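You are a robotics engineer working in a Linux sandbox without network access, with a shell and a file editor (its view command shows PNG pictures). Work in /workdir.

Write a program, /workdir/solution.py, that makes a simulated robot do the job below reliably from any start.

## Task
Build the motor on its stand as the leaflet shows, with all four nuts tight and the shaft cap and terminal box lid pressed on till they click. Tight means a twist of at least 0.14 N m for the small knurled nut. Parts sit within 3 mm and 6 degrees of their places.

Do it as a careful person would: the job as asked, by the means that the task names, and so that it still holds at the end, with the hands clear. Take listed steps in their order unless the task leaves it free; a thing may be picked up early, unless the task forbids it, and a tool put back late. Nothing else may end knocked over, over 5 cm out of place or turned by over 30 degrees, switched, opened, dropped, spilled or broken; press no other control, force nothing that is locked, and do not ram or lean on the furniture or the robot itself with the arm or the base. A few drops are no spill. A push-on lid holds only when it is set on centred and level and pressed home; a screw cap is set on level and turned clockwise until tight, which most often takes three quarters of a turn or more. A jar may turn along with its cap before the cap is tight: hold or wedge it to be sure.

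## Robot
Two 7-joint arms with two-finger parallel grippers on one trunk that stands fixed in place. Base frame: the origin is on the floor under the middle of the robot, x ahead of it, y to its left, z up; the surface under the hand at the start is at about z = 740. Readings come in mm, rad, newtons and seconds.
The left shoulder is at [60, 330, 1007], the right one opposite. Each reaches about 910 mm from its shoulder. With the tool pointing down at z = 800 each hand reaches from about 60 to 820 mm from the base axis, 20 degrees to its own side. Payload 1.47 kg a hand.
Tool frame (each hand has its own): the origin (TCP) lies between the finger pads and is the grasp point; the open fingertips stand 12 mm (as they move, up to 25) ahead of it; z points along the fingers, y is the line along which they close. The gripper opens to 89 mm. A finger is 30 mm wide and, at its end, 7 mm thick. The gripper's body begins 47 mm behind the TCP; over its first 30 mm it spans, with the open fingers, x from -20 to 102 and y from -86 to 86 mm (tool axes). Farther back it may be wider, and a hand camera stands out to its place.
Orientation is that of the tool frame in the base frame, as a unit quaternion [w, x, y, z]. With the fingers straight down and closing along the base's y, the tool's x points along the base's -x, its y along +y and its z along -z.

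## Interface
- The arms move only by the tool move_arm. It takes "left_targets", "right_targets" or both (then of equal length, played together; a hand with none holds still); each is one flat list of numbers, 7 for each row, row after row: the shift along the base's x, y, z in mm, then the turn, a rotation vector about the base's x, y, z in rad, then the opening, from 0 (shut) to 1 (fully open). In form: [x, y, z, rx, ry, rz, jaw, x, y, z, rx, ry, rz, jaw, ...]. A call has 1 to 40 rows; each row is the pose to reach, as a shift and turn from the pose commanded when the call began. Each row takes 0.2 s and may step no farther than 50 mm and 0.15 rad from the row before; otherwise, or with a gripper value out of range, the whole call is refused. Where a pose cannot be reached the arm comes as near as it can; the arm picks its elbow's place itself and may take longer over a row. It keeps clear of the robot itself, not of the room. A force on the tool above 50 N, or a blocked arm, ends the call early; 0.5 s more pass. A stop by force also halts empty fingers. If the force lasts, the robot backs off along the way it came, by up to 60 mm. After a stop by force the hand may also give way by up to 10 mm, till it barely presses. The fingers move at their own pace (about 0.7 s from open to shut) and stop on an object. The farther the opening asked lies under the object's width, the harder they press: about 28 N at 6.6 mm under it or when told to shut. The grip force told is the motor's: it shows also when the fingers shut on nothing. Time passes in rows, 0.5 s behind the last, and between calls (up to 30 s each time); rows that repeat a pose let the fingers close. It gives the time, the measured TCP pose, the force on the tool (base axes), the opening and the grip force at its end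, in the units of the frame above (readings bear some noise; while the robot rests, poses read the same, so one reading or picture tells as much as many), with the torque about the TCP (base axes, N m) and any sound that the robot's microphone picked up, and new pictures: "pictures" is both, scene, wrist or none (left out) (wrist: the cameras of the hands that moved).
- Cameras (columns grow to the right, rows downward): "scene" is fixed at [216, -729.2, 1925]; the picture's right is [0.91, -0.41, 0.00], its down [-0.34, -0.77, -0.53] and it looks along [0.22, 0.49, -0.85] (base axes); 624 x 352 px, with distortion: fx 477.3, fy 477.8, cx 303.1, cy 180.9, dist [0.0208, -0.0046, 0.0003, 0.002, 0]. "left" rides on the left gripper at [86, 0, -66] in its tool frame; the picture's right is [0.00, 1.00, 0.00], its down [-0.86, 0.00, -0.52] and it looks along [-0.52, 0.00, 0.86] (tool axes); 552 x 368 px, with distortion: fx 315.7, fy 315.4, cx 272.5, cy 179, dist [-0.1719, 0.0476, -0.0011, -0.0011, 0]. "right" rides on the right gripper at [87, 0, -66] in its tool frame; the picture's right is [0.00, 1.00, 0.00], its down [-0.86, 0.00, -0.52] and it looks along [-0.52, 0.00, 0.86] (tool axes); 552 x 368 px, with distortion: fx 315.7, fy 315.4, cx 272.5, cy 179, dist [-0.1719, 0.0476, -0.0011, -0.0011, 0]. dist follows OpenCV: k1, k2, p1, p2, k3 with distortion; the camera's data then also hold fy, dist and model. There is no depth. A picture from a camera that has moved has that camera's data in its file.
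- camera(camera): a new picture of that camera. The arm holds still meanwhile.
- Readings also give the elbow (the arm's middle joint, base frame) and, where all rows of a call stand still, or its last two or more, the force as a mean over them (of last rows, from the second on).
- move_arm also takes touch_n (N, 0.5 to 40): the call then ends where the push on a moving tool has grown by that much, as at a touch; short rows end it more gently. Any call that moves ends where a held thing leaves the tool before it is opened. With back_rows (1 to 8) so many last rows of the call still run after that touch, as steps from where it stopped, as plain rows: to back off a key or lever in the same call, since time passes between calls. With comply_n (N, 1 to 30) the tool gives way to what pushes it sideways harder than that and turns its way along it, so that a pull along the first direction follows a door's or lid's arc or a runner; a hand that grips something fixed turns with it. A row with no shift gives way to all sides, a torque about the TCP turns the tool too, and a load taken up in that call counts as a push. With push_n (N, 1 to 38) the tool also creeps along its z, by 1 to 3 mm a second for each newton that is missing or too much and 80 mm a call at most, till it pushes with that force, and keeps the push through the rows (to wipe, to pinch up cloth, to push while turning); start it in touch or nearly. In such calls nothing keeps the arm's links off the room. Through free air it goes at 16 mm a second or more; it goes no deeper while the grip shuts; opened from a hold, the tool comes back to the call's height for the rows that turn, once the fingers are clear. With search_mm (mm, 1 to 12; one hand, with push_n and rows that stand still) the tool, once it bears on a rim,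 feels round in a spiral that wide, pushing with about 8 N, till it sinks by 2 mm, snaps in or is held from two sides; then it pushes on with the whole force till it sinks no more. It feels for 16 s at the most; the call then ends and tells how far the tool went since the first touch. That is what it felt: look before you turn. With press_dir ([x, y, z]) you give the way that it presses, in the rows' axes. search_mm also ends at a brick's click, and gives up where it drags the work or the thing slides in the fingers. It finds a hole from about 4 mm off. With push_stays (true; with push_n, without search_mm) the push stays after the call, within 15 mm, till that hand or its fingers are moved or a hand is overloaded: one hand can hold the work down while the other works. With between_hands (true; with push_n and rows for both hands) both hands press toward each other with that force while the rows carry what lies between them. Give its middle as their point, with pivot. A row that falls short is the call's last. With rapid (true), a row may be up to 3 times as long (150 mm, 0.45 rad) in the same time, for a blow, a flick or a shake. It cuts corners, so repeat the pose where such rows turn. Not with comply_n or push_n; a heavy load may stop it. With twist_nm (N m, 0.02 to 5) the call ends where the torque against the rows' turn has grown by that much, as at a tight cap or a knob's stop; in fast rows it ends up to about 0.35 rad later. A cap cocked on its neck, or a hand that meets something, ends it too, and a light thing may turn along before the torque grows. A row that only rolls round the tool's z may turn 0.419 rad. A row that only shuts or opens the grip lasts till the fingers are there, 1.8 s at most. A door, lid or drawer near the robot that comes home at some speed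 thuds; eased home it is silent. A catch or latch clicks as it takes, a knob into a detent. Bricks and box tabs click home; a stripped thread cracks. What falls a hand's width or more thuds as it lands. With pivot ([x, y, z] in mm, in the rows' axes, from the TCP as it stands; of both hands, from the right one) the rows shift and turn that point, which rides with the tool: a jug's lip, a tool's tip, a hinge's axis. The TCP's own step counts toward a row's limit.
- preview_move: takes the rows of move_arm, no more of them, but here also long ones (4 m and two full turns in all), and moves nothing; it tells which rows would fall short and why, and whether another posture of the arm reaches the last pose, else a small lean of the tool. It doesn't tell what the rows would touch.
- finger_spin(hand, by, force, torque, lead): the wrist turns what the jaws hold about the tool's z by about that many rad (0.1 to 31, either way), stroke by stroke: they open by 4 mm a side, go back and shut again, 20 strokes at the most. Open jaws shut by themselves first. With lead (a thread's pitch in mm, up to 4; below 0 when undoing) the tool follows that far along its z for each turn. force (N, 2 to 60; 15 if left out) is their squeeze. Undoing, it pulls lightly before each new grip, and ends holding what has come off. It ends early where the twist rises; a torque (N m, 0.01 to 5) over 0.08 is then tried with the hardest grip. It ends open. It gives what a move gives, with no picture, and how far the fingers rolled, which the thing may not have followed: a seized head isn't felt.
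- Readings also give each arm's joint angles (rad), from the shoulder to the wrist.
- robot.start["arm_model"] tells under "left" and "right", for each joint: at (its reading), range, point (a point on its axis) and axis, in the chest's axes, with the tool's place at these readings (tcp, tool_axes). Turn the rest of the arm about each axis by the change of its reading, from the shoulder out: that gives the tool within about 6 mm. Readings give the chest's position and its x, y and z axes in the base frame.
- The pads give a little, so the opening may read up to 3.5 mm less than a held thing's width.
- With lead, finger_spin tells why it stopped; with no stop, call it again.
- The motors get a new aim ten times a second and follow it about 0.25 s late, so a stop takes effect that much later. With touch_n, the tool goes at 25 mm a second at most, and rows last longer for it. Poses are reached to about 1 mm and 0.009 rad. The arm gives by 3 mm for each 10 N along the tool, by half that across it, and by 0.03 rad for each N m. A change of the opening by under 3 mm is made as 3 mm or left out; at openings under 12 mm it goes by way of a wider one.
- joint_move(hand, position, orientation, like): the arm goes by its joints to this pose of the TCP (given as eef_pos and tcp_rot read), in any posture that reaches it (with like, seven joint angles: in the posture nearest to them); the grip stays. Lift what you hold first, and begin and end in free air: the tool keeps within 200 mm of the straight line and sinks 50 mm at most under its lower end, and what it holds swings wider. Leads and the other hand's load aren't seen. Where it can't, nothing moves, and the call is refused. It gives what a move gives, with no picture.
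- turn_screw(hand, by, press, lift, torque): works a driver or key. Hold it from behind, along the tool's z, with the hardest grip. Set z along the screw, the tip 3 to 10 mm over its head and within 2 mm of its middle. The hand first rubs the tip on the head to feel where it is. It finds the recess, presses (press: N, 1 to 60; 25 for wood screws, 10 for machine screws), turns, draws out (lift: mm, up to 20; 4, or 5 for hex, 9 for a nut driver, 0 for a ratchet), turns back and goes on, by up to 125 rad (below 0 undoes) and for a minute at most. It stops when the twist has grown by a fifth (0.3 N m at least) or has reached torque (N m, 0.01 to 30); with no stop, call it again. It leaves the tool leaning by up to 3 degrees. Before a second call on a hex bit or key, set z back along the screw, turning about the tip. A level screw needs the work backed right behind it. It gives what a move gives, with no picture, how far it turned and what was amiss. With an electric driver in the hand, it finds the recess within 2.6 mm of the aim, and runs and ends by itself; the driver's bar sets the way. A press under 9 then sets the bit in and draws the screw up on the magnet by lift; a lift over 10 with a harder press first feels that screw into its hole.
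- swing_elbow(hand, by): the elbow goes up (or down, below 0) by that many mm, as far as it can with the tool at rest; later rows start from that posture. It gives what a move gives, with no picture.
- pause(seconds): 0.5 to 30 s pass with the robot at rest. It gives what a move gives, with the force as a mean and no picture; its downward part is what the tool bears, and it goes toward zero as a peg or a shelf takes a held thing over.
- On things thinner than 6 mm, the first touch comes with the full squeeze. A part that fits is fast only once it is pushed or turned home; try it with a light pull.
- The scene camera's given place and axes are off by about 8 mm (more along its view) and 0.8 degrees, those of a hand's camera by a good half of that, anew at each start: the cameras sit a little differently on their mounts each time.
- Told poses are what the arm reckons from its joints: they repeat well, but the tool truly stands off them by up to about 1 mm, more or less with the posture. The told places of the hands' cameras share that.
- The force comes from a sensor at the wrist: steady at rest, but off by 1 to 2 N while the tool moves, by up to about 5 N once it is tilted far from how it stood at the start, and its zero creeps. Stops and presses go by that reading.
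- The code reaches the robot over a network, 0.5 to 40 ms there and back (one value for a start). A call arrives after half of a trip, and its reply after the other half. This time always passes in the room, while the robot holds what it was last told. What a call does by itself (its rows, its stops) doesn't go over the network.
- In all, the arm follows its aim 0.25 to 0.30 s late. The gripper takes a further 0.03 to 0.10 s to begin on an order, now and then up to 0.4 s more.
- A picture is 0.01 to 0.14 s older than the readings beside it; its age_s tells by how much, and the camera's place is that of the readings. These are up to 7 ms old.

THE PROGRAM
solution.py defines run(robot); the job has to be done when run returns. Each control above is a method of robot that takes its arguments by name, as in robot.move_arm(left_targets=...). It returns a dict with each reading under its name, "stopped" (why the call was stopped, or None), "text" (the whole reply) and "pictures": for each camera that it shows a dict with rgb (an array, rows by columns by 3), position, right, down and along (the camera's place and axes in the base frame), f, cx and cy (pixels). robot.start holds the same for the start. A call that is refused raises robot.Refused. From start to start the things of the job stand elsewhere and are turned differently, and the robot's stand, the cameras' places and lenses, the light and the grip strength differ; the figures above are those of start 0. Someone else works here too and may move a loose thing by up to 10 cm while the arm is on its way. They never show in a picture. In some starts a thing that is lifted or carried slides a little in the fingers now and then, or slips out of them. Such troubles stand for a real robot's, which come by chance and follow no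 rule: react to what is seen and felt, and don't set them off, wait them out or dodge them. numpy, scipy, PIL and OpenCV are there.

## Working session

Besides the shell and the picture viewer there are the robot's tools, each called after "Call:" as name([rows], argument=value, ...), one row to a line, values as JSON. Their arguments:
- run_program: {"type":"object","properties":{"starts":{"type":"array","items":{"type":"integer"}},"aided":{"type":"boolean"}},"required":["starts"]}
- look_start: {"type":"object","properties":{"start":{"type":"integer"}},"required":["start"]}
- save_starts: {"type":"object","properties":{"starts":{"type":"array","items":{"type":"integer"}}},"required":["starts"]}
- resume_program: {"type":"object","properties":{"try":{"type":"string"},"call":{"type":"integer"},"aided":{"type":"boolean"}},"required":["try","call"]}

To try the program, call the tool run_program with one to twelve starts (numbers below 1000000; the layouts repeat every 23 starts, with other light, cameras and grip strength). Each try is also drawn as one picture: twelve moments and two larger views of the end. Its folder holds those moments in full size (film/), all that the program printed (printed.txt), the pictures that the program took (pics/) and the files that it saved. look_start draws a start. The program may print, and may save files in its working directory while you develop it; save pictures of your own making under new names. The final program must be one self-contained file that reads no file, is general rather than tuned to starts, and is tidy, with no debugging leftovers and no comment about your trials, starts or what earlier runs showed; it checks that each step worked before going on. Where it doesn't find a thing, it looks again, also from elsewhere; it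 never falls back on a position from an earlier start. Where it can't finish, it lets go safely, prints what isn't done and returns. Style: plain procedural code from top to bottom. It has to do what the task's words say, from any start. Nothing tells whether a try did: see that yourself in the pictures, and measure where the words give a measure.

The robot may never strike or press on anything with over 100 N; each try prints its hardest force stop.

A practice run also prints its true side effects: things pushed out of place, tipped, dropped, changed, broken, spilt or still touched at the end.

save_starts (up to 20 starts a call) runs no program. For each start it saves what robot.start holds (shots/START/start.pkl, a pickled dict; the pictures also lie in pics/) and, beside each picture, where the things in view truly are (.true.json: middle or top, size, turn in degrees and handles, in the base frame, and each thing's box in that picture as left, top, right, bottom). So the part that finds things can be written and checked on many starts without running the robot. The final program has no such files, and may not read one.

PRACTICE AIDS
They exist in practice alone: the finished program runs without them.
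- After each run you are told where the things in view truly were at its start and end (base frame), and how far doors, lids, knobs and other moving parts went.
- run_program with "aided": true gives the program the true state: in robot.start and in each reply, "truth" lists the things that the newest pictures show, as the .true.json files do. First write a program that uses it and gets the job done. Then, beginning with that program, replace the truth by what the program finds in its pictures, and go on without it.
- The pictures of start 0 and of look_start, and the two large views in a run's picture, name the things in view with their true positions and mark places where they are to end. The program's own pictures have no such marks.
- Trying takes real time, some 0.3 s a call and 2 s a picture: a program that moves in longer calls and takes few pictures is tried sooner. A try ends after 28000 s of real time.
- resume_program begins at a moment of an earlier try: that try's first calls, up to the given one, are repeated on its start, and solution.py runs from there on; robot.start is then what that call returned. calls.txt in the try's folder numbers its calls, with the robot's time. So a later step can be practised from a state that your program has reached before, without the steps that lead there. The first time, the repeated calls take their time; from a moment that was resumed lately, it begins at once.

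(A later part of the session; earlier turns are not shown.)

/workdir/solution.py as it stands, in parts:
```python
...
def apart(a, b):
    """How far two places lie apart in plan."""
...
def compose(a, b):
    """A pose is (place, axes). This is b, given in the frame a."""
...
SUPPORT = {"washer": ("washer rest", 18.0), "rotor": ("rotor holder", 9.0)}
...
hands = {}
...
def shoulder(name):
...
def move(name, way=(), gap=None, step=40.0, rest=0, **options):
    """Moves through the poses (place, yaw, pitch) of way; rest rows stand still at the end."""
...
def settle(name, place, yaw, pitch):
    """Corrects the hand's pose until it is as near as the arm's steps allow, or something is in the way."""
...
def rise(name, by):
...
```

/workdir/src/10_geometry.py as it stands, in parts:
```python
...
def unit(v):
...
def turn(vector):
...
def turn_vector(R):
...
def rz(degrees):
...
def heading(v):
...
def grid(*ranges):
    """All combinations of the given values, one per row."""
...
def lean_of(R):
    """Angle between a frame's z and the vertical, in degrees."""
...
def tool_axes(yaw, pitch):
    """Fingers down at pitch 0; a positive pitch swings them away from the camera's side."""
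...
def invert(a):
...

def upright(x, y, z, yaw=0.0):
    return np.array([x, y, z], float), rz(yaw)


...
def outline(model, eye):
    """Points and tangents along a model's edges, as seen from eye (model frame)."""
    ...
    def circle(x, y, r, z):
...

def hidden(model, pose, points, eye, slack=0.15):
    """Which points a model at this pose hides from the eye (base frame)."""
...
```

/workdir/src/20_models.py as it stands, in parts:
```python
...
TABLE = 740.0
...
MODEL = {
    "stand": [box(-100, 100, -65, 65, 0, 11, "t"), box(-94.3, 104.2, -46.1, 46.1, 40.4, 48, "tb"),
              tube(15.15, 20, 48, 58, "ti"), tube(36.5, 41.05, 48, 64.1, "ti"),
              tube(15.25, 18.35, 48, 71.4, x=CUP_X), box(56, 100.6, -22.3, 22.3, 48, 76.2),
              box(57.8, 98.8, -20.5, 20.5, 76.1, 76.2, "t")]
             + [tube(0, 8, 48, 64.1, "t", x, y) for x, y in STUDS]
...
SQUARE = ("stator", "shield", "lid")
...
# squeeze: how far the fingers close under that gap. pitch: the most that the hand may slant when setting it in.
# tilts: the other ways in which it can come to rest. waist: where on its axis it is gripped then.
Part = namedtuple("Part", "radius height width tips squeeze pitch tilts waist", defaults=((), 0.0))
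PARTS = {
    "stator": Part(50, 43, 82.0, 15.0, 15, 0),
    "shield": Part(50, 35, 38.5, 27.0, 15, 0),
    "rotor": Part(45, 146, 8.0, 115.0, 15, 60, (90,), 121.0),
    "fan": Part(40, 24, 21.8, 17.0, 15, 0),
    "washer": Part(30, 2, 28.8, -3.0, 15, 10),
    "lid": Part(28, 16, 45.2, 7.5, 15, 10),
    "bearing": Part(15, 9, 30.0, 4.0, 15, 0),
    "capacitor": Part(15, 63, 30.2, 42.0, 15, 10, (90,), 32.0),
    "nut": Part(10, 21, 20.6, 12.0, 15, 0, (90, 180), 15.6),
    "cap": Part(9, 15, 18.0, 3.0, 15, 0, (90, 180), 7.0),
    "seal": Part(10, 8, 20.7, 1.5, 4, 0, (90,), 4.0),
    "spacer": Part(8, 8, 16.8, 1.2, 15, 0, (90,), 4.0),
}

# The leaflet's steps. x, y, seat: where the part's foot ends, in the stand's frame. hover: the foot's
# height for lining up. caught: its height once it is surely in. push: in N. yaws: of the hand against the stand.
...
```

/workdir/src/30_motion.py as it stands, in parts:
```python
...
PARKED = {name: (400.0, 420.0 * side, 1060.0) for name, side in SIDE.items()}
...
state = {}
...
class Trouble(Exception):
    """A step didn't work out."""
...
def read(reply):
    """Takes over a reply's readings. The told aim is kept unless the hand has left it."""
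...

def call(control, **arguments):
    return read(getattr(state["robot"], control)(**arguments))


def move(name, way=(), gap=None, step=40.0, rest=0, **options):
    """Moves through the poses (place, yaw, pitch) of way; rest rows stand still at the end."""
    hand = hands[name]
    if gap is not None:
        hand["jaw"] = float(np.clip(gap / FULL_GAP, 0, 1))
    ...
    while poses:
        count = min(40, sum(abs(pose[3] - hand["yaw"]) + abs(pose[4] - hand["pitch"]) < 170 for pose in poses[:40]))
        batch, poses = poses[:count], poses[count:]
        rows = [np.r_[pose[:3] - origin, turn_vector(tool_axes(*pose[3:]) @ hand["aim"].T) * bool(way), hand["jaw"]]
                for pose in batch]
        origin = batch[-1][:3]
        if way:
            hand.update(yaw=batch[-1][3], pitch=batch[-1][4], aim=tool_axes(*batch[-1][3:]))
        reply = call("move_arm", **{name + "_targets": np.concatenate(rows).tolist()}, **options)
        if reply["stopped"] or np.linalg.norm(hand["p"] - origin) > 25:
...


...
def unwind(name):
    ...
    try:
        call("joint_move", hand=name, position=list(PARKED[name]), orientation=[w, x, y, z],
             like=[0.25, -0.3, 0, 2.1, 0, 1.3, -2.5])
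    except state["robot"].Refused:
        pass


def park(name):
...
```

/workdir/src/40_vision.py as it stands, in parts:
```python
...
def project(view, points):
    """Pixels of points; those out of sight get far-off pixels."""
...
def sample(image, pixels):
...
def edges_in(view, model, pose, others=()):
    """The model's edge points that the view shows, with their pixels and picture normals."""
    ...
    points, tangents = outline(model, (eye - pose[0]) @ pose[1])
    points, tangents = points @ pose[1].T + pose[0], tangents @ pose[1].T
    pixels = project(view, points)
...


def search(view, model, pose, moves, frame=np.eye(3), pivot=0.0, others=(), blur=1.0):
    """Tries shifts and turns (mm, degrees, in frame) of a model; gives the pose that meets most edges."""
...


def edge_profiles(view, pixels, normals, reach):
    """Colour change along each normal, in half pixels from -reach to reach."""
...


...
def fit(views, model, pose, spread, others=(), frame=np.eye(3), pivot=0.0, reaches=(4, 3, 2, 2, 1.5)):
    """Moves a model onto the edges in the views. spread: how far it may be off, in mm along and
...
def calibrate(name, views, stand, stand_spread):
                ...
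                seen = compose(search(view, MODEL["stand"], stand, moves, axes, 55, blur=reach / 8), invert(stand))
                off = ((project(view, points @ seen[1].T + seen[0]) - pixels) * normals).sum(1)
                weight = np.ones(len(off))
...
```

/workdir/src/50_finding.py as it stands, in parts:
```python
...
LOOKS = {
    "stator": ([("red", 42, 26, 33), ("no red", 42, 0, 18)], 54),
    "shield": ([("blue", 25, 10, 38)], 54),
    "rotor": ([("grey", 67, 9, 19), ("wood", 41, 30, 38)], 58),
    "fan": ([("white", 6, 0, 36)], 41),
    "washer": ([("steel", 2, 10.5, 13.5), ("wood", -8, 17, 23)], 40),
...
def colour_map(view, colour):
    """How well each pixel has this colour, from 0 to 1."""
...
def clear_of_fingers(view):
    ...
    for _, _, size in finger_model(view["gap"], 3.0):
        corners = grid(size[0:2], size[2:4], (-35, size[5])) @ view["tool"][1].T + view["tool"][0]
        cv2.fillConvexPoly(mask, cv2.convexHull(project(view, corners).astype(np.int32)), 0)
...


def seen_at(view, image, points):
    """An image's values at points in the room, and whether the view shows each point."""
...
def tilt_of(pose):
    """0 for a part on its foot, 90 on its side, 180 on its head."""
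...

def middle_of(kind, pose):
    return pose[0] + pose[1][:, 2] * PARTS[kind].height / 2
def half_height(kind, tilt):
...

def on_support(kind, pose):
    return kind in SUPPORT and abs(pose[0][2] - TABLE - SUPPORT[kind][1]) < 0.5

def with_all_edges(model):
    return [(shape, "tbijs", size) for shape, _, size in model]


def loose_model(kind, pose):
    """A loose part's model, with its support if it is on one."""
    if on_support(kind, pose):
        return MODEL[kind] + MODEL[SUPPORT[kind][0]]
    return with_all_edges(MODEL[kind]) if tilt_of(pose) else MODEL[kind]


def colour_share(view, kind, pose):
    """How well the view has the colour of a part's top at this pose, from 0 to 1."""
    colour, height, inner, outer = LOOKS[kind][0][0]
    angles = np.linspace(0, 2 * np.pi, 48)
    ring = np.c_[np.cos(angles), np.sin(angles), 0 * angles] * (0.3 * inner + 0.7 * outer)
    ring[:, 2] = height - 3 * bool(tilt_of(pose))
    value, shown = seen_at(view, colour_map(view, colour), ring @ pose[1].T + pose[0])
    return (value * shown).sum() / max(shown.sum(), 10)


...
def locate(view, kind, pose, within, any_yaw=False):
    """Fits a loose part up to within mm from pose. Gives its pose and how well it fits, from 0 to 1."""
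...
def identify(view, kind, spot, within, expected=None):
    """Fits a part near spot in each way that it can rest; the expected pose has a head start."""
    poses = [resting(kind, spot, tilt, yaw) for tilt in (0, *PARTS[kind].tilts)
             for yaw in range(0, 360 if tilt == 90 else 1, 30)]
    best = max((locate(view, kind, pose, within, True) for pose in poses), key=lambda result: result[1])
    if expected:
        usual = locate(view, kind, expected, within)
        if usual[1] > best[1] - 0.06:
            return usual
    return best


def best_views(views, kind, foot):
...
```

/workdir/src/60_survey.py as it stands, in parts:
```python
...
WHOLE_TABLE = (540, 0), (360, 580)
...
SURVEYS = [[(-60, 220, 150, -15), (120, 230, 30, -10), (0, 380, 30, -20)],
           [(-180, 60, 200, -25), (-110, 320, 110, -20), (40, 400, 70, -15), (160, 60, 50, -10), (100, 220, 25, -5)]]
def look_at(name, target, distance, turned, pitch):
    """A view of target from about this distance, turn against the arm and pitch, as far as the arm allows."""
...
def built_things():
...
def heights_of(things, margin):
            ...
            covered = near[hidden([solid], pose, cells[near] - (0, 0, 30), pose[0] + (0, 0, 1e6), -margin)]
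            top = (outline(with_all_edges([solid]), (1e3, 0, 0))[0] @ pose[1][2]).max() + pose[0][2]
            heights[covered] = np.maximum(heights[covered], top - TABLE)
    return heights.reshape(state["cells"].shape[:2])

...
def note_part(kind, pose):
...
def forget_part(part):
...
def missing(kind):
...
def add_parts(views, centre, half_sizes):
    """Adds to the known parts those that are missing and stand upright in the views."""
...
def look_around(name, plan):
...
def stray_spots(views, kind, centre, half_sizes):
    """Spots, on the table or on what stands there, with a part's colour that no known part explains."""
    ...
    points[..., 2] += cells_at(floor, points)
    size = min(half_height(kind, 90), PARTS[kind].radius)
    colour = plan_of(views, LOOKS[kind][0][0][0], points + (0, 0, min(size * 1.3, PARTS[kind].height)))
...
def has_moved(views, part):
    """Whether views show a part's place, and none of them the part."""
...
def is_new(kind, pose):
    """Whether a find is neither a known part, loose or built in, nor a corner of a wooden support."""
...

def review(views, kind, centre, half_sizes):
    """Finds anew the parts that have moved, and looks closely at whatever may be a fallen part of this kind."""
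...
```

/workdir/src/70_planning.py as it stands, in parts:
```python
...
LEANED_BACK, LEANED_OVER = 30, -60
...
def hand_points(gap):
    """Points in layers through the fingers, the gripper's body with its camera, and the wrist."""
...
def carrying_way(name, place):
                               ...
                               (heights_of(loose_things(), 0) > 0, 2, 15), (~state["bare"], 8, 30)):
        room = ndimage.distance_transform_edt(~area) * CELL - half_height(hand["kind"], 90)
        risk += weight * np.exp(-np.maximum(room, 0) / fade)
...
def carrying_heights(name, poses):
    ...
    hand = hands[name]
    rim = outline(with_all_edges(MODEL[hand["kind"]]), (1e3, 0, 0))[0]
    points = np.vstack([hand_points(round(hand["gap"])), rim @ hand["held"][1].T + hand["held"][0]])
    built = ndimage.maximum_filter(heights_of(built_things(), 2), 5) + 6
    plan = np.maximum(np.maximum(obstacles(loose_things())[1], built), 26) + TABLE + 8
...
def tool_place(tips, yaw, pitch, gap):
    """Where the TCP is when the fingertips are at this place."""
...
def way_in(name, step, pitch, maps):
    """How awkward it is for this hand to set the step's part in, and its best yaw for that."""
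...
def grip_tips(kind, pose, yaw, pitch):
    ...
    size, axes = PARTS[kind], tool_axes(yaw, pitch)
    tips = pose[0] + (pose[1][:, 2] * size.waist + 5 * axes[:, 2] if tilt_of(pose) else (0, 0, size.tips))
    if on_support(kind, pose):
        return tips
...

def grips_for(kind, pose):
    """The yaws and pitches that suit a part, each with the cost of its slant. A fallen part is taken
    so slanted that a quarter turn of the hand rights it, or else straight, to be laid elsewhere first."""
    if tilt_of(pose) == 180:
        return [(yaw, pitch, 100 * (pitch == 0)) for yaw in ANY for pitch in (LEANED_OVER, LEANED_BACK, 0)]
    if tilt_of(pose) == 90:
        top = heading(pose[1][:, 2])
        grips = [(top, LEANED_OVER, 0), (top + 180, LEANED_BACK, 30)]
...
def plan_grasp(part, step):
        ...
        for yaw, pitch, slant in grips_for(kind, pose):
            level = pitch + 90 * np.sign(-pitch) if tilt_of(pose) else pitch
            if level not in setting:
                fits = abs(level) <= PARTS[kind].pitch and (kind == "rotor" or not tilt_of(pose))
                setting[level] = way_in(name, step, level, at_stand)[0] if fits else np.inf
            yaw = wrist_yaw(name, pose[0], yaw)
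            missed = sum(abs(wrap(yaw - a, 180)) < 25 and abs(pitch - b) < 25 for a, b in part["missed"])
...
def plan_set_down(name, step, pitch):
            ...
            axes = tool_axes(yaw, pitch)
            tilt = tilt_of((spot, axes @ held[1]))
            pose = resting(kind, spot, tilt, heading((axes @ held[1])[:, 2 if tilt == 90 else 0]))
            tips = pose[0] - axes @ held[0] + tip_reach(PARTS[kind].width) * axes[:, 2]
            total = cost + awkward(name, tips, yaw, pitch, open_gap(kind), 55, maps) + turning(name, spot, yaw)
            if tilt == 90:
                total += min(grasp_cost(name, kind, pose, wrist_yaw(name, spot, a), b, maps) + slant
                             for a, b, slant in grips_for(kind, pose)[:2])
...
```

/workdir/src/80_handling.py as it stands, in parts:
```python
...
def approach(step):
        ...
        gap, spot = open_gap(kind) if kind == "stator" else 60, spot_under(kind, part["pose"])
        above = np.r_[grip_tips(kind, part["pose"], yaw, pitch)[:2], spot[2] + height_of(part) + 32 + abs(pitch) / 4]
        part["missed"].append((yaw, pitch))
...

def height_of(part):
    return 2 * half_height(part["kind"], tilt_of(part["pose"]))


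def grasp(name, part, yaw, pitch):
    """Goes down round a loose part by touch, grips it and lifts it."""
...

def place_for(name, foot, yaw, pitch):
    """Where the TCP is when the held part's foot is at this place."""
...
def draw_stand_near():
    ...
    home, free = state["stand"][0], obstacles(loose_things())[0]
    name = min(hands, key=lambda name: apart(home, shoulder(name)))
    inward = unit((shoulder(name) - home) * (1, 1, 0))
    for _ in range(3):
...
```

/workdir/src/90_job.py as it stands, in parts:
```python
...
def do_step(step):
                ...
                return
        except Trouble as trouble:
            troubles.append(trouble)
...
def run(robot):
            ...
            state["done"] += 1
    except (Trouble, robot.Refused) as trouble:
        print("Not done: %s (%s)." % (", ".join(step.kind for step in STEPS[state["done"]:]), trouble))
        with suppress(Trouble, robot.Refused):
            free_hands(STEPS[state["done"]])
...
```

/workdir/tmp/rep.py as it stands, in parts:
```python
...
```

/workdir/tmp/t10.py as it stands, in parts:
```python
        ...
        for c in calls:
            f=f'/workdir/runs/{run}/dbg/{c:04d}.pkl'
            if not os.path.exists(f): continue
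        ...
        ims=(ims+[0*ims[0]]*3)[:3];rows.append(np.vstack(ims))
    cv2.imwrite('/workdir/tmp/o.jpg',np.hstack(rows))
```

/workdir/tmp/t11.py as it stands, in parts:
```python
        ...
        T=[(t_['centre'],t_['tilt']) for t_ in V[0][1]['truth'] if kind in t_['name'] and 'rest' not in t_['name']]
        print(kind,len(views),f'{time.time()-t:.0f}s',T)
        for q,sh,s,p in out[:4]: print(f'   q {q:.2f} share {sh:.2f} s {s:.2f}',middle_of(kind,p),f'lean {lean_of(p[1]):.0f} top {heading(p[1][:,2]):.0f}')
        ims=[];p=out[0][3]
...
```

```bash
cd /workdir; cp -r src tmp/src_v1; cat > tmp/ed1.py <<'EOF'
import re
def sub(f,a,b,n=1):
    p='/workdir/src/'+f;s=open(p).read()
    assert s.count(a)>=1,(f,a)
    assert n==0 or s.count(a)==n,(f,a,s.count(a))
    open(p,'w').write(s.replace(a,b))
EOF
cat > tmp/e1.py <<'EOF'
from ed1 import *
# --- motion
sub('30_motion.py','''def call(control, **arguments):
    return read(getattr(state["robot"], control)(**arguments))
''','''def call(control, **arguments):
    robot = state["robot"]
    try:
        return read(getattr(robot, control)(**arguments))
    except robot.Refused as refusal:
        read(robot.pause(seconds=0.5))
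        raise Trouble("a move was refused: %s" % refusal)
''')
sub('30_motion.py','''        count = min(40, sum(abs(pose[3] - hand["yaw"]) + abs(pose[4] - hand["pitch"]) < 170 for pose in poses[:40]))
        batch, poses = poses[:count], poses[count:]
        rows = [np.r_[pose[:3] - origin, turn_vector(tool_axes(*pose[3:]) @ hand["aim"].T) * bool(way), hand["jaw"]]
                for pose in batch]
        origin = batch[-1][:3]
        if way:
            hand.update(yaw=batch[-1][3], pitch=batch[-1][4], aim=tool_axes(*batch[-1][3:]))
''','''        count = max(1, sum(abs(pose[3] - hand["yaw"]) + abs(pose[4] - hand["pitch"]) < 170 for pose in poses[:40]))
        batch, poses = poses[:count], poses[count:]
        rows, aim = [], hand["aim"]
        for pose in batch:
            swing = turn_vector(tool_axes(*pose[3:]) @ aim.T) * bool(way)
            aim = turn(unit(swing) * min(np.linalg.norm(swing), 0.145)) @ aim
            rows.append(np.r_[pose[:3] - origin, turn_vector(aim @ hand["aim"].T), hand["jaw"]])
        origin = batch[-1][:3]
        hand.update(yaw=batch[-1][3], pitch=batch[-1][4], aim=aim)
''')
sub('30_motion.py','''    try:
        call("joint_move", hand=name, position=list(PARKED[name]), orientation=[w, x, y, z],
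             like=[0.25, -0.3, 0, 2.1, 0, 1.3, -2.5])
    except state["robot"].Refused:
        pass
''','''    with suppress(Trouble):
        call("joint_move", hand=name, position=list(PARKED[name]), orientation=[w, x, y, z],
             like=[0.25, -0.3, 0, 2.1, 0, 1.3, -2.5])
''')
sub('90_job.py','except (Trouble, robot.Refused) as trouble','except Trouble as trouble')
sub('90_job.py','suppress(Trouble, robot.Refused)','suppress(Trouble)',2)
# --- geometry
sub('10_geometry.py','''def upright(x, y, z, yaw=0.0):''','''def varied(pose, moves, pivot, frame=np.eye(3)):
    """A stack of poses: this one shifted and turned (mm, degrees, in frame) about a point on its axis."""
    centre, turns = pose[0] + pivot * pose[1][:, 2], turn(np.radians(moves[:, 3:]) @ frame.T)
    return centre + moves[:, :3] @ frame.T + turns @ (pose[0] - centre), turns @ pose[1]


def points_at(pose, points):
    """Where a model's points are at a pose, or at each of a stack of poses."""
    return points @ np.swapaxes(pose[1], -1, -2) + pose[0][..., None, :]


def upright(x, y, z, yaw=0.0):''')
sub('10_geometry.py','''def hidden(model, pose, points, eye, slack=0.15):''','''def with_all_edges(model):
    return [(shape, "tbijs", size) for shape, _, size in model]


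def rim_of(model, pose):
    return points_at(pose, outline(with_all_edges(model), (1e3, 0, 0))[0])


def hidden(model, pose, points, eye, slack=0.15):''')
# --- vision
s=open('/workdir/src/40_vision.py').read()
a=s.index('def search(');b=s.index('def edge_profiles')
s=s[:a]+'''def edge_scores(view, model, pose, tries, blur, others=(), most=300):
    """How well a model meets the view's edges at each of a stack of poses near pose."""
    points, _, normals = edges_in(view, model, pose, others)
    if len(points) < 12:
        return np.zeros(len(tries[0]))
    if view.get("blur") != blur:
        view.update(blur=blur, slopes=np.gradient(cv2.GaussianBlur(view["image"], (0, 0), blur), axis=(1, 0)))
    every, scores = len(points) // most + 1, []
    points, normals = points_at(invert(pose), points[::every]), normals[::every]
    for some in zip(*(np.array_split(stack, len(stack) // 500 + 1) for stack in tries)):
        pixels = project(view, points_at(some, points))
        change = np.linalg.norm(sum(sample(view["slopes"][k], pixels) * normals[:, k, None] for k in (0, 1)), axis=2)
        scores.append((change / (change + 4)).mean(1))
    return np.concatenate(scores)


def search(view, model, pose, moves, frame=np.eye(3), pivot=0.0, others=(), blur=1.0):
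    """Tries shifts and turns of a model; gives the pose that meets most edges."""
    places, axes = varied(pose, moves, pivot, frame)
    scores = edge_scores(view, model, pose, (places, axes), blur, others)
    return (places[scores.argmax()], axes[scores.argmax()]) if scores.any() else pose


'''+s[b:]
open('/workdir/src/40_vision.py','w').write(s)
sub('40_vision.py','points, tangents = points @ pose[1].T + pose[0], tangents @ pose[1].T','points, tangents = points_at(pose, points), tangents @ pose[1].T')
sub('40_vision.py','project(view, points @ seen[1].T + seen[0])','project(view, points_at(seen, points))')
# --- models
sub('20_models.py','''# tilts: the other ways in which it can come to rest. waist: where on its axis it is gripped then.
Part = namedtuple("Part", "radius height width tips squeeze pitch tilts waist", defaults=((), 0.0))''','''# waist: where on its axis it is gripped when it has fallen over. tilts: the ways in which it comes to rest.
Part = namedtuple("Part", "radius height width tips squeeze pitch waist tilts", defaults=[(0,)])''')
s=open('/workdir/src/20_models.py').read()
a=s.index('PARTS = {');b=s.index('# The leaflet')
s=s[:a]+'''PARTS = {
    "stator": Part(50, 43, 82.0, 15.0, 15, 0, 22.0),
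    "shield": Part(50, 35, 38.5, 27.0, 15, 0, 35.0),
    "rotor": Part(45, 146, 8.0, 115.0, 15, 60, 121.0, (0, 90)),
    "fan": Part(40, 24, 21.8, 17.0, 15, 0, 24.0),
    "washer": Part(30, 2, 28.8, -3.0, 15, 10, 1.0),
    "lid": Part(28, 16, 45.2, 7.5, 15, 10, 11.0),
    "bearing": Part(15, 9, 30.0, 4.0, 15, 0, 5.0),
    "capacitor": Part(15, 63, 30.2, 42.0, 15, 10, 32.0, (0, 90)),
    "nut": Part(10, 21, 20.6, 12.0, 15, 0, 15.6, (0, 90, 180)),
    "cap": Part(9, 15, 18.0, 3.0, 15, 0, 7.0, (0, 90, 180)),
    "seal": Part(10, 8, 20.7, 1.5, 4, 0, 4.0, (0, 90)),
    "spacer": Part(8, 8, 16.8, 1.2, 15, 0, 4.0, (0, 90)),
}

'''+s[b:]
open('/workdir/src/20_models.py','w').write(s)
# --- finding
s=open('/workdir/src/50_finding.py').read()
a=s.index('def middle_of(');b=s.index('def on_support')
s=s[:a]+'''def leans(kind, pose):
    """Whether a part lies in none of its usual ways."""
    return all(abs(lean_of(pose[1]) - tilt) > 8 for tilt in PARTS[kind].tilts)


def girth(kind):
    return max(size[3] for _, _, size in MODEL[kind])


def middle_of(kind, pose):
    return pose[0] + pose[1][:, 2] * PARTS[kind].height / 2


def spot_under(kind, pose):
    """The point of the surface under a part's middle."""
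    return np.r_[middle_of(kind, pose)[:2], rim_of(MODEL[kind], pose)[:, 2].min()]


def top_of(kind, pose):
    return rim_of(MODEL[kind], pose)[:, 2].max()


def resting(kind, spot, tilt, yaw, spin=0):
    """The pose of a part that rests on spot, with its top tilted toward yaw."""
    axes = rz(yaw) @ turn([0, np.radians(tilt), 0]) @ rz(spin)
    return spot - spot_under(kind, (np.zeros(3), axes)), axes


def laid_on(kind, spot, axes):
    """The resting pose on spot that is nearest to these axes."""
    tilt = tilt_of((spot, axes))
    return resting(kind, spot, tilt, heading(axes[:, 2 if tilt == 90 else 0]))


'''+s[b:]
open('/workdir/src/50_finding.py','w').write(s)
sub('50_finding.py','''def with_all_edges(model):
    return [(shape, "tbijs", size) for shape, _, size in model]


''','')
sub('50_finding.py','''def colour_share(view, kind, pose):
    """How well the view has the colour of a part's top at this pose, from 0 to 1."""
    colour, height, inner, outer = LOOKS[kind][0][0]
    angles = np.linspace(0, 2 * np.pi, 48)
    ring = np.c_[np.cos(angles), np.sin(angles), 0 * angles] * (0.3 * inner + 0.7 * outer)
    ring[:, 2] = height - 3 * bool(tilt_of(pose))
    value, shown = seen_at(view, colour_map(view, colour), ring @ pose[1].T + pose[0])
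    return (value * shown).sum() / max(shown.sum(), 10)
''','''def colour_share(view, kind, pose):
    """How well the view has the colour of a part's top at this pose (or at each of a stack), from 0 to 1."""
    colour, height, inner, outer = LOOKS[kind][0][0]
    angles = np.linspace(0, 2 * np.pi, 48)
    ring = np.c_[np.cos(angles), np.sin(angles), 0 * angles] * (0.3 * inner + 0.7 * outer)
    ring[:, 2] = height - min(3, height / 2) * (pose[1][..., 2, 2].mean() < 0.7)
    value, shown = seen_at(view, colour_map(view, colour), points_at(pose, ring))
    return (value * shown).sum(-1) / np.maximum(shown.sum(-1), 10)
''')
sub('50_finding.py','''    poses = [resting(kind, spot, tilt, yaw) for tilt in (0, *PARTS[kind].tilts)
             for yaw in range(0, 360 if tilt == 90 else 1, 30)]
''','''    poses = [resting(kind, spot, tilt, yaw) for tilt in PARTS[kind].tilts
             for yaw in range(0, 360 if tilt == 90 else 1, 30)]
''')
sub('50_finding.py','''        if usual[1] > best[1] - 0.06:
            return usual
    return best

''','''        if usual[1] > best[1] - (0.25 if leans(kind, expected) else 0.06):
            return usual
    return best


def leaning_poses(views, kind, spot):
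    """The likeliest poses of a part near spot that may lean any way, narrowed down from coarse to fine."""
    model, pivot = with_all_edges(MODEL[kind]), PARTS[kind].height / 2
    size, dice = max(girth(kind), pivot), np.random.default_rng(0)
    poses = [resting(kind, spot + (0, 0, size / 2), tilt, yaw, spin)
             for tilt in range(0, max(90, *PARTS[kind].tilts) + 1, 30)
             for yaw in np.linspace(0, 360, round(12 * np.sin(np.radians(tilt))) or 1, endpoint=False)
             for spin in range(0, 90 if kind in SQUARE else 1, 30)]
    for reach, angle, blur, keep in ((10 + size / 2, 15, 3, 40), (4 + size / 6, 15, 2, 16), (3, 8, 1, 8)):
        moves, finds = dice.uniform(-1, 1, (1400, 6)) * np.repeat([reach, angle], 3), []
        for pose in poses:
            tries = varied(pose, moves, pivot)
            scores = sum(edge_scores(view, model, pose, tries, blur, most=70) * (0.2 + colour_share(view, kind, tries))
                         for view in views)
            finds.append((scores.max(), [stack[scores.argmax()] for stack in tries]))
        poses = [pose for _, pose in sorted(finds, key=lambda find: -find[0])[:keep]]
    return poses


def fit_fallen(views, kind, spot, others):
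    """Fits a part near spot in several views, however it rests or leans. Gives its pose and how well it fits."""

    def refined(pose, spread):
        pose, share = fit(views, loose_model(kind, pose), pose, spread, others, pivot=PARTS[kind].height / 2)
        return pose, share * (0.3 + 0.7 * np.mean([colour_share(view, kind, pose) for view in views]))

    fits = [refined(identify(view, kind, spot, 14 + 40 * (kind == "rotor"))[0], (1, 1, 0, 0, 0, 1)) for view in views]
    best = max(fits, key=lambda result: result[1])
    if best[1] < 0.65:
        fits = [refined(pose, (3, 3, 3, 6, 6, 6)) for pose in leaning_poses(views, kind, spot)]
        pose, quality = max(fits, key=lambda result: result[1])
        if quality > 1.25 * best[1]:
            return pose if leans(kind, pose) else laid_on(kind, spot_under(kind, pose), pose[1]), quality
    return best

''')
sub('50_finding.py','grid(size[0:2], size[2:4], (-35, size[5])) @ view["tool"][1].T + view["tool"][0]','points_at(view["tool"], grid(size[0:2], size[2:4], (-35, size[5])))')
# --- survey
sub('60_survey.py','''            top = (outline(with_all_edges([solid]), (1e3, 0, 0))[0] @ pose[1][2]).max() + pose[0][2]
            heights[covered] = np.maximum(heights[covered], top - TABLE)
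''','''            heights[covered] = np.maximum(heights[covered], rim_of([solid], pose)[:, 2].max() - TABLE)
''')
sub('60_survey.py','half_height(kind, 90)','girth(kind)')
sub('70_planning.py','half_height(hand["kind"], 90)','girth(hand["kind"])')
sub('70_planning.py','''    rim = outline(with_all_edges(MODEL[hand["kind"]]), (1e3, 0, 0))[0]
    points = np.vstack([hand_points(round(hand["gap"])), rim @ hand["held"][1].T + hand["held"][0]])
''','''    points = np.vstack([hand_points(round(hand["gap"])), rim_of(MODEL[hand["kind"]], hand["held"])])
''')
sub('70_planning.py','''            tilt = tilt_of((spot, axes @ held[1]))
            pose = resting(kind, spot, tilt, heading((axes @ held[1])[:, 2 if tilt == 90 else 0]))
''','''            pose = laid_on(kind, spot, axes @ held[1])
''')
sub('70_planning.py','            if tilt == 90:\n','            if tilt_of(pose) == 90:\n')
EOF
cd tmp && python3 e1.py && cat > t12.py <<'EOF'
from t10 import *
import time,sys
rows=[]
for run,kind,calls,spot in CASES:
    V=[restore(f) for f in (f'/workdir/runs/{run}/dbg/{c:04d}.pkl' for c in calls) if os.path.exists(f)]
    views=[v for v,d in V];t=time.time();spot=np.array(spot,float)
    p,q=fit_fallen(views,kind,spot,built_things())
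    T=[(t_['centre'],t_['tilt']) for t_ in V[0][1]['truth'] if kind in t_['name'] and 'rest' not in t_['name']]
    print(kind,len(views),f'{time.time()-t:.0f}s',T,f'q {q:.2f}',middle_of(kind,p),f'lean {lean_of(p[1]):.0f} top {heading(p[1][:,2]):.0f}',[round(identify(v,kind,spot,14)[1],2) for v in views],[round(locate(v,kind,p,12)[1],2) for v in views])
    ims=[]
    for v in views:
        u=project(v,middle_of(kind,p)[None])[0].astype(int)
        im=cv2.resize(cv2.copyMakeBorder(v['rgb'][:,:,::-1],200,200,200,200,0)[u[1]+100:u[1]+300,u[0]+100:u[0]+300],(300,300))
        for q in edges_in(v,loose_model(kind,p),p,built_things())[1]: cv2.circle(im,tuple(int(x) for x in (q-u+100.5)*1.5*16),8,(0,255,255),-1,cv2.LINE_AA,4)
        ims.append(im[::-1,::-1])
    rows.append(np.vstack((ims+[0*ims[0]]*3)[:3]))
cv2.imwrite('/workdir/tmp/o.jpg',np.hstack(rows))
EOF
python3 t12.py
```

```text
stator 2 9s [([629.0, 222.0, 781.0], 90)] q 0.37 [629.84 222.78 781.74] lean 90 top -117 [np.float64(0.15), np.float64(0.09)] [np.float64(0.36), np.float64(0.38)]
shield 3 11s [([535.0, -30.0, 780.0], 29)] q 0.73 [535.06 -30.48 779.95] lean 29 top -113 [np.float64(0.27), np.float64(0.2), np.float64(0.19)] [np.float64(0.82), np.float64(0.72), np.float64(0.73)]
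stator 3 12s [([529.0, 123.0, 822.0], 25)] q 0.53 [529.56 122.79 821.44] lean 25 top 66 [np.float64(0.26), np.float64(0.16), np.float64(0.2)] [np.float64(0.53), np.float64(0.6), np.float64(0.49)]
washer 3 3s [([467.0, 13.0, 802.0], 15)] q 0.57 [466.09  14.09 798.52] lean 26 top -69 [np.float64(0.2), np.float64(0.64), np.float64(0.45)] [np.float64(0.23), np.float64(0.77), np.float64(0.6)]
lid 3 8s [] q 0.26 [701.55 164.91 780.53] lean 78 top 90 [np.float64(0.23), np.float64(0.22), np.float64(0.09)] [np.float64(0.17), np.float64(0.3), np.float64(0.05)]
```

View /workdir/tmp/o.jpg

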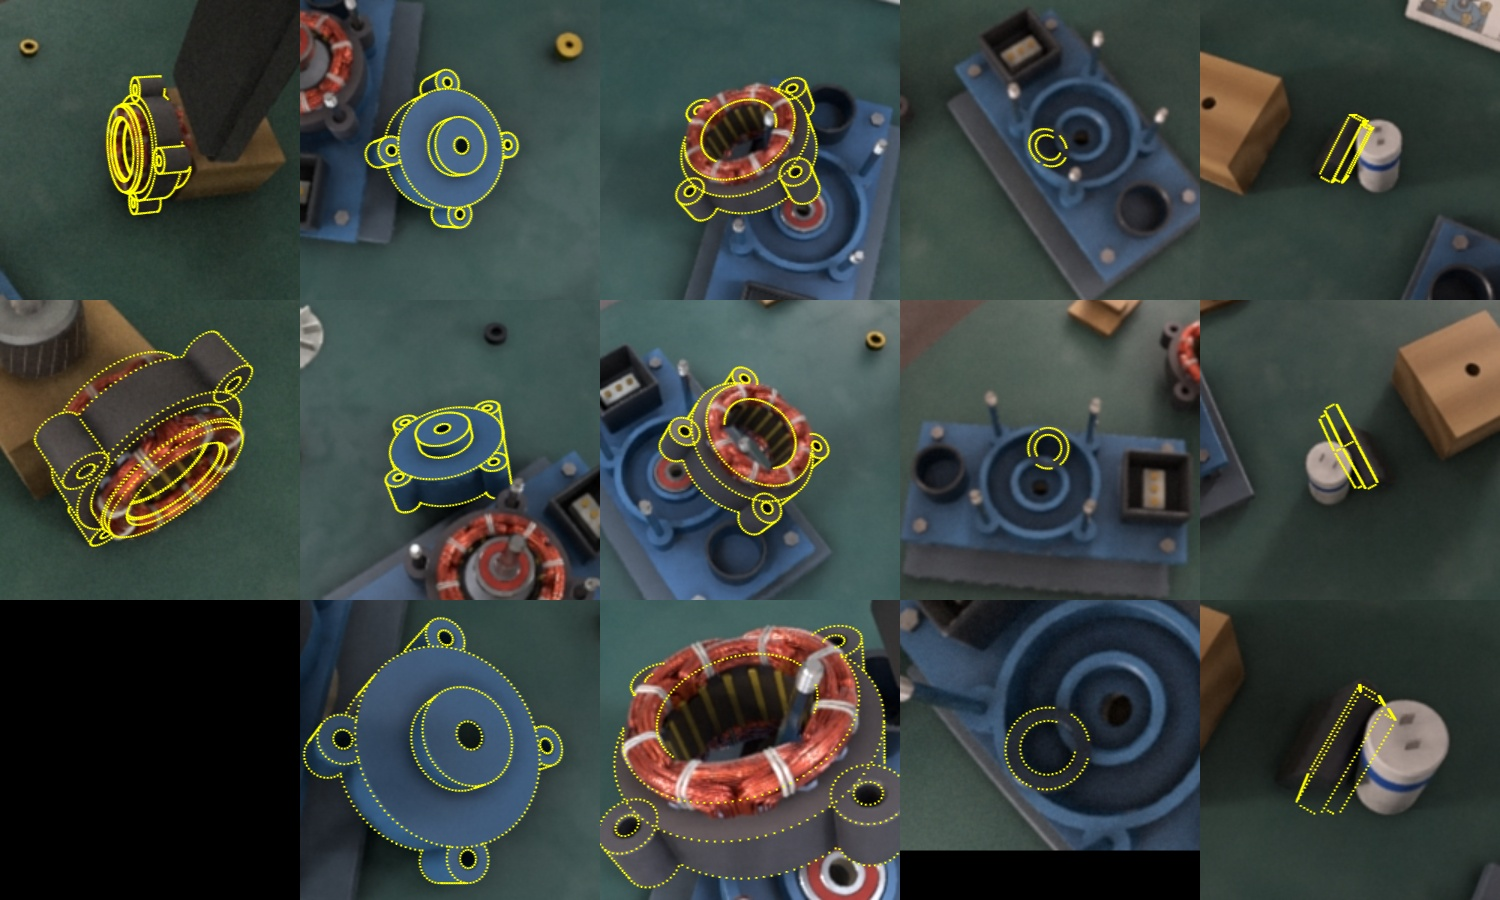

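```bash
cd /workdir/tmp && cat > t13.py <<'EOF'
from t10 import *
import time,sys
def LP(views,kind,spot,seed,mode,others):
    model, pivot = with_all_edges(MODEL[kind]), PARTS[kind].height / 2
    size, dice = max(girth(kind), pivot), np.random.default_rng(seed)
    poses = [resting(kind, spot + (0, 0, size / 2), tilt, yaw, spin)
             for tilt in range(0, max(90, *PARTS[kind].tilts) + 1, 30)
             for yaw in np.linspace(0, 360, round(12 * np.sin(np.radians(tilt))) or 1, endpoint=False)
             for spin in range(0, 90 if kind in SQUARE else 1, 30)]
    for reach, angle, blur, keep in ((10 + size / 2, 15, 3, 40), (4 + size / 6, 15, 2, 20), (3, 8, 1.4, 16),(1.5,4,1,8)):
        moves, finds = dice.uniform(-1, 1, (1000, 6)) * np.repeat([reach, angle], 3), []
        moves[0]=0
        for pose in poses:
            tries = varied(pose, moves, pivot)
            S=[(edge_scores(view, model, pose, tries, blur, most=70),colour_share(view, kind, tries)) for view in views]
            if mode==0: scores=sum(e*(0.2+c) for e,c in S)
            if mode==1: scores=sum(e*c for e,c in S)
            if mode==2: scores=np.prod([e*(0.2+c) for e,c in S],0)
            finds.append((scores.max(), [stack[scores.argmax()] for stack in tries]))
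        finds=sorted(finds, key=lambda find: -find[0])[:keep]
        poses = [pose for _, pose in finds]
    out=[]
    for s,p in finds:
        p,sh=fit(views,loose_model(kind,p),p,(3,3,3,6,6,6),others,pivot=pivot)
        out.append((sh*(0.3+0.7*np.mean([colour_share(v,kind,p) for v in views])),sh,s,p))
    return out
for run,kind,calls,spot in CASES[3:]:
    V=[restore(f) for f in (f'/workdir/runs/{run}/dbg/{c:04d}.pkl' for c in calls) if os.path.exists(f)]
    views=[v for v,d in V];spot=np.array(spot,float)
    for mode in (0,1,2):
      for seed in (0,1,2):
        t=time.time();out=LP(views,kind,spot,seed,mode,built_things())
        f=lambda o:f"q {o[0]:.2f} sh {o[1]:.2f} s {o[2]:.2f} {middle_of(kind,o[3]).round()} lean {lean_of(o[3][1]):.0f} top {heading(o[3][1][:,2]):.0f}"
        print(kind,mode,f'{time.time()-t:.0f}s',f(out[0]),' || ',f(max(out,key=lambda o:o[0])))
EOF
python3 t13.py; grep -n "lid" /workdir/runs/027_start214/log.txt | tail -8; ls /workdir/runs/027_start214
```

```text
washer 0 3s q 0.56 sh 0.57 s 2.36 [466.  14. 799.] lean 23 top -80  ||  q 0.57 sh 0.57 s 2.34 [466.  15. 798.] lean 30 top -68
washer 0 3s q 0.57 sh 0.58 s 2.35 [466.  14. 798.] lean 28 top -76  ||  q 0.57 sh 0.58 s 2.35 [466.  14. 798.] lean 28 top -76
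washer 0 3s q 0.55 sh 0.56 s 2.36 [466.  14. 798.] lean 27 top -71  ||  q 0.58 sh 0.59 s 2.30 [466.  15. 798.] lean 33 top -71
washer 1 3s q 0.57 sh 0.57 s 1.96 [466.  14. 799.] lean 26 top -67  ||  q 0.57 sh 0.57 s 1.95 [466.  15. 798.] lean 30 top -68
washer 1 3s q 0.57 sh 0.58 s 1.96 [466.  14. 798.] lean 28 top -76  ||  q 0.57 sh 0.58 s 1.96 [466.  14. 798.] lean 28 top -76
washer 1 3s q 0.56 sh 0.57 s 1.95 [466.  14. 799.] lean 25 top -73  ||  q 0.58 sh 0.59 s 1.91 [466.  15. 798.] lean 33 top -71
washer 2 3s q 0.56 sh 0.57 s 0.48 [466.  14. 799.] lean 23 top -80  ||  q 0.57 sh 0.57 s 0.47 [466.  15. 798.] lean 30 top -68
washer 2 3s q 0.57 sh 0.58 s 0.48 [466.  14. 798.] lean 28 top -76  ||  q 0.57 sh 0.58 s 0.48 [466.  14. 798.] lean 28 top -76
washer 2 3s q 0.56 sh 0.57 s 0.48 [466.  14. 799.] lean 25 top -73  ||  q 0.58 sh 0.59 s 0.45 [466.  15. 798.] lean 33 top -71
lid 0 6s q 0.24 sh 0.24 s 1.81 [705. 171. 765.] lean 68 top 98  ||  q 0.28 sh 0.28 s 1.80 [707. 170. 766.] lean 74 top 90
lid 0 6s q 0.34 sh 0.34 s 1.83 [708. 175. 762.] lean 102 top -89  ||  q 0.34 sh 0.34 s 1.83 [708. 175. 762.] lean 102 top -89
lid 0 6s q 0.21 sh 0.21 s 1.91 [696. 176. 754.] lean 81 top 58  ||  q 0.27 sh 0.27 s 1.80 [707. 170. 772.] lean 71 top 95
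lid 1 6s q 0.19 sh 0.19 s 1.50 [704. 165. 778.] lean 80 top 90  ||  q 0.28 sh 0.28 s 1.50 [707. 170. 766.] lean 74 top 90
lid 1 6s q 0.34 sh 0.34 s 1.53 [708. 175. 762.] lean 102 top -89  ||  q 0.34 sh 0.34 s 1.53 [708. 175. 762.] lean 102 top -89
lid 1 6s q 0.21 sh 0.21 s 1.59 [696. 176. 754.] lean 81 top 58  ||  q 0.27 sh 0.27 s 1.50 [707. 170. 772.] lean 71 top 95
lid 2 6s q 0.19 sh 0.19 s 0.22 [704. 165. 778.] lean 80 top 90  ||  q 0.28 sh 0.28 s 0.21 [707. 172. 767.] lean 69 top 92
lid 2 6s q 0.34 sh 0.34 s 0.22 [708. 175. 762.] lean 102 top -89  ||  q 0.34 sh 0.34 s 0.22 [708. 175. 762.] lean 102 top -89
lid 2 6s q 0.21 sh 0.21 s 0.26 [696. 176. 754.] lean 81 top 58  ||  q 0.29 sh 0.29 s 0.21 [706. 171. 769.] lean 69 top 93
738:[501 t1091 w1992] !! approach TROUBLE the lid wasn't found
761:[538 t1166 w2081] ** add_parts capacitor[710. 145.] MISSING ['lid']
762:[538 t1166 w2081] ** stray_spots lid [[np.float64(710.0), np.float64(176.0), np.float64(740.0)], [np.float64(564.0), np.float64(-80.0), np.float64(740.0)], [np.float64(564.0), np.float64(24.0), np.float64(740.0)], [np.float64(388.0), np.float64(-278.0), np.float64(740.0)], [np.float64(390.0), np.float64(-114.0), np.float64(740.0)]]
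764:[540 t1171 w2087]   identify lid q 0.13 col 0.42 mv [  0.4 -16.    0. ] z 0.0 lean 0.0 yaw 2.0 at [716.7 161.5] 
767:[543 t1179 w2095]   identify lid q 0.24 col 0.72 mv [-13.7  -1.8  -2.4] z 0.0 lean 0.0 yaw -0.9 at [577.1 -85. ] 
770:[546 t1185 w2103]   identify lid q 0.15 col 0.87 mv [-14.   10.2  -2.5] z 0.0 lean 0.0 yaw -0.9 at [576.5  36.2] 
773:[549 t1192 w2110]   identify lid q 0.16 col 0.37 mv [  8.1 -18.    1.4] z 0.0 lean 0.0 yaw 34.5 at [ 371.7 -289.1] 
775:[549 t1192 w2110] !! approach TROUBLE the lid wasn't found
calls.txt
ck_118.4.pkl
ck_145.8.pkl
ck_175.6.pkl
ck_205.3.pkl
ck_258.5.pkl
ck_305.8.pkl
ck_335.2.pkl
ck_458.2.pkl
ck_603.9.pkl
ck_67.5.pkl
ck_707.4.pkl
ck_819.6.pkl
ck_843.9.pkl
ck_886.8.pkl
ck_912.5.pkl
dbg
film
film.png
log.txt
pics
printed.txt
solution.py
```

```bash
cd /workdir/tmp && cat > e2.py <<'EOF'
from ed1 import *
s=open('/workdir/src/50_finding.py').read()
a=s.index('def leaning_poses(');b=s.index('def fit_fallen')
s=s[:a]+'''def leaning_poses(views, kind, spot):
    """The likeliest poses of a part near spot that may lean any way, narrowed down from coarse to fine."""
    model, pivot, tilts = with_all_edges(MODEL[kind]), PARTS[kind].height / 2, PARTS[kind].tilts
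    size, dice = max(girth(kind), pivot), np.random.default_rng(0)
    poses = [resting(kind, spot + (0, 0, size / 2), tilt, yaw, spin) for tilt in range(0, max(90, *tilts) + 1, 30)
             for yaw in np.linspace(0, 360, round(12 * np.sin(np.radians(tilt))) or 1, endpoint=False)
             for spin in range(0, 90 if kind in SQUARE else 1, 30)]
    for reach, angle, blur, keep in ((10 + size / 2, 15, 3, 40), (4 + size / 6, 15, 2, 20), (3, 8, 1.4, 16),
                                     (1.5, 4, 1, 8)):
        moves, finds = np.vstack([np.zeros(6), dice.uniform(-1, 1, (1400, 6)) * np.repeat([reach, angle], 3)]), []
        for pose in poses:
            tries = varied(pose, moves, pivot)
            scores = sum(edge_scores(view, model, pose, tries, blur, most=70) * (0.2 + colour_share(view, kind, tries))
                         for view in views) * ((tries[1][:, 2, 2] > -0.1) | (90 in tilts))
            finds.append((scores.max(), [stack[scores.argmax()] for stack in tries]))
        poses = [pose for _, pose in sorted(finds, key=lambda find: -find[0])[:keep]]
    return poses


'''+s[b:]
open('/workdir/src/50_finding.py','w').write(s)

s=open('/workdir/src/60_survey.py').read()
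a=s.index('def review(')
s=s[:a]+'''def nearer_hand(place):
    return min(hands, key=lambda name: apart(place, shoulder(name)))


def examine(kind, spot):
    """Looks at what may be a fallen part from three sides. Gives its pose and how well it fits."""
    name = nearer_hand(spot)
    views = [look_at(name, spot + (0, 0, girth(kind) / 2), 240, turned, -5) for turned in (40, 140, 240)]
    pose, quality = fit_fallen(views, kind, spot, built_things())
    return pose, quality * is_new(kind, pose)


def review(views, kind, centre, half_sizes, least):
    """Finds anew the parts that have moved, and examines whatever may be a fallen part of this kind."""
    moved = [part for part in state["parts"]
             if apart(part["pose"][0], (*centre[:2], 0)) < 150 and has_moved(views, part)]
    for part in moved:
        forget_part(part)
    add_parts(views, centre, half_sizes)
    finds = []
    for spot in stray_spots(views, kind, centre, half_sizes)[:4 * (missing(kind) > 0)]:
        finds.append(examine(kind, spot))
        if finds[-1][1] > 0.55:
            break
    pose, quality = max(finds, key=lambda find: find[1], default=(None, 0))
    if quality > least:
        note_part(kind, pose)
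    for part in moved:
        if missing(part["kind"]):
            state["parts"].append(part)


def look_near(kind, place):
    name, target = nearer_hand(place), np.r_[place[:2], TABLE]
    views = [look_at(name, target, 380, turned, pitch) for turned, pitch in ((40, -15), (170, -10))]
    review(views, kind, target, (190, 190), 0.4)


def look_everywhere(kind):
    views = [view for name in hands for plan in SURVEYS for view in look_around(name, plan)]
    review(views, kind, *WHOLE_TABLE, 0.24)


def look_again(part):
    """After a grasp that failed: finds out where the part lies now, and how."""
    kind, spot = part["kind"], spot_under(part["kind"], part["pose"])
    forget_part(part)
    pose, quality = examine(kind, spot)
    if quality > 0.3:
        state["parts"].append(dict(part, pose=pose))
    look_near(kind, spot)


'''
open('/workdir/src/60_survey.py','w').write(s)

sub('70_planning.py','''    tips = pose[0] + (pose[1][:, 2] * size.waist + 5 * axes[:, 2] if tilt_of(pose) else (0, 0, size.tips))
''','''    tips = pose[0] + (pose[1][:, 2] * size.waist + 5 * axes[:, 2] if tilt_of(pose) else pose[1][:, 2] * size.tips)
''')
sub('70_planning.py','''def grips_for(kind, pose):
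    """The yaws and pitches that suit a part, each with the cost of its slant. A fallen part is taken
    so slanted that a quarter turn of the hand rights it, or else straight, to be laid elsewhere first."""
''','''def level_of(axes):
    """The pitch at which a part is upright that has these axes in the tool's frame."""
    return np.degrees(np.arctan2(-axes[0, 2], -axes[2, 2]))


def leaning_cost(kind, pose, yaw, pitch):
    """How badly a grip suits a leaning part: the fingers should lie along its axis and close square on it."""
    axes = tool_axes(yaw, pitch).T @ pose[1]
    square = abs(axes[1, :2]).max() if kind in SQUARE else np.hypot(*axes[1, :2])
    level = level_of(axes)
    return 1.5 * abs(level) + 250 * np.arccos(min(square, 1)) + 100 * (not LEANED_OVER <= level <= LEANED_BACK)


def grips_for(kind, pose):
    """The yaws and pitches that suit a part, each with the cost of its slant. A fallen part is taken
    so slanted that a quarter turn of the hand rights it, or else straight, to be laid elsewhere first."""
    if leans(kind, pose):
        grips = grid(heading(pose[1][:, 2]) + np.arange(0, 360, 10), range(LEANED_OVER, LEANED_BACK + 1, 10))
        return [(yaw, pitch, leaning_cost(kind, pose, yaw, pitch)) for yaw, pitch in grips]
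''')
sub('70_planning.py','''            level = pitch + 90 * np.sign(-pitch) if tilt_of(pose) else pitch
            if level not in setting:
                fits = abs(level) <= PARTS[kind].pitch and (kind == "rotor" or not tilt_of(pose))
                setting[level] = way_in(name, step, level, at_stand)[0] if fits else np.inf
''','''            level = round(level_of(tool_axes(yaw, pitch).T @ pose[1]))
            if level not in setting:
                fits = abs(level) <= PARTS[kind].pitch and (kind in SUPPORT or lean_of(pose[1]) < 1)
                setting[level] = way_in(name, step, level, at_stand)[0] if fits else np.inf
''')
sub('80_handling.py','spot[2] + height_of(part) + 32 + abs(pitch) / 4]','top_of(kind, part["pose"]) + 32 + abs(pitch) / 4]')
sub('80_handling.py','''def height_of(part):
    return 2 * half_height(part["kind"], tilt_of(part["pose"]))


''','')
s=open('/workdir/src/80_handling.py').read()
a=s.index('def grasp(');b=s.index('def place_for')
s=s[:a]+'''def close_on(name, kind, pose):
    """Closes the fingers on a loose part; to pinch a flat washer up, they press on what it lies on."""
    size = PARTS[kind]
    if kind == "washer" and not on_support(kind, pose) and not leans(kind, pose):
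        move(name, rest=5, push_n=16)
        reply = move(name, gap=size.width - 3, rest=5, push_n=16)
    else:
        reply = move(name, gap=size.width - size.squeeze, rest=2)
    return -4 < hands[name]["gap"] - size.width < 2.2 and reply[name + "_gripper_force"] >= 1.5


def grasp(name, part, yaw, pitch):
    """Goes down round a loose part by touch, grips it and lifts it."""
    hand, kind, pose = hands[name], part["kind"], part["pose"]
    tips = grip_tips(kind, pose, yaw, pitch)
    place = tool_place(tips, yaw, pitch, PARTS[kind].width)
    move(name, gap=open_gap(kind))
    settle(name, place + (0, 0, top_of(kind, pose) + 10 + abs(pitch) / 4 - tips[2]), yaw, pitch)
    if not move(name, [(place, yaw, pitch)], touch_n=6)["stopped"] and hand["p"][2] > place[2] + 1:
        move(name, [(place, yaw, pitch)], touch_n=6)
    part["missed"].append((yaw, pitch))
    if hand["p"][2] > place[2] + 3 or not close_on(name, kind, pose):
        move(name, gap=open_gap(kind), rest=2)
        rise(name, 50)
        look_again(part)
        raise Trouble("the fingers didn't get hold of the %s" % kind)
    place, axes = compose(invert((hand["p"], hand["R"])), pose)
    hand.update(held=(place * (1, 0, 1), axes), kind=kind)
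    forget_part(part)
    if on_support(kind, pose):
        state["supports"].append((MODEL[SUPPORT[kind][0]], pose))
    rise(name, 55 if kind == "rotor" else 25)


def level_pitch(name):
    return level_of(hands[name]["held"][1])


'''+s[b:]
open('/workdir/src/80_handling.py','w').write(s)
sub('80_handling.py','''    name = min(hands, key=lambda name: apart(home, shoulder(name)))
''','''    name = nearer_hand(home)
''')
EOF
python3 e2.py; cd ../src; ../tmp/mk.sh [0-9]*.py; python3 ../tmp/undef.py ../solution.py; grep -n "half_height\|height_of" *.py; grep -n "on_support" *.py
```

```text
unused local along in resample 52
unused local count in resample 52
unused local spot in identify 884
unused local spot in leaning_poses 896
unused local refined in fit_fallen 915
unused local but in loose_things 1002
unused local radius in pockets 1027
unused local part in forget_part 1061
unused local name in look_around 1086
unused local top in has_moved 1125
unused local name in examine 1146
unused local name in look_near 1174
unused local heights in obstacles 1213
unused local level in set_down 1492
unused globals {'run'}
50_finding.py:179:def on_support(kind, pose):
50_finding.py:185:    if on_support(kind, pose):
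50_finding.py:212:    on_rest = kind == "washer" and on_support(kind, pose)
70_planning.py:103:    if on_support(kind, pose):
70_planning.py:139:        yaws, pitches = ((80, 90, 100, 260, 270, 280), pitches) if on_support(kind, pose) else (ANY, (-8, 8))
80_handling.py:37:    if kind == "washer" and not on_support(kind, pose) and not leans(kind, pose):
80_handling.py:63:    if on_support(kind, pose):
```

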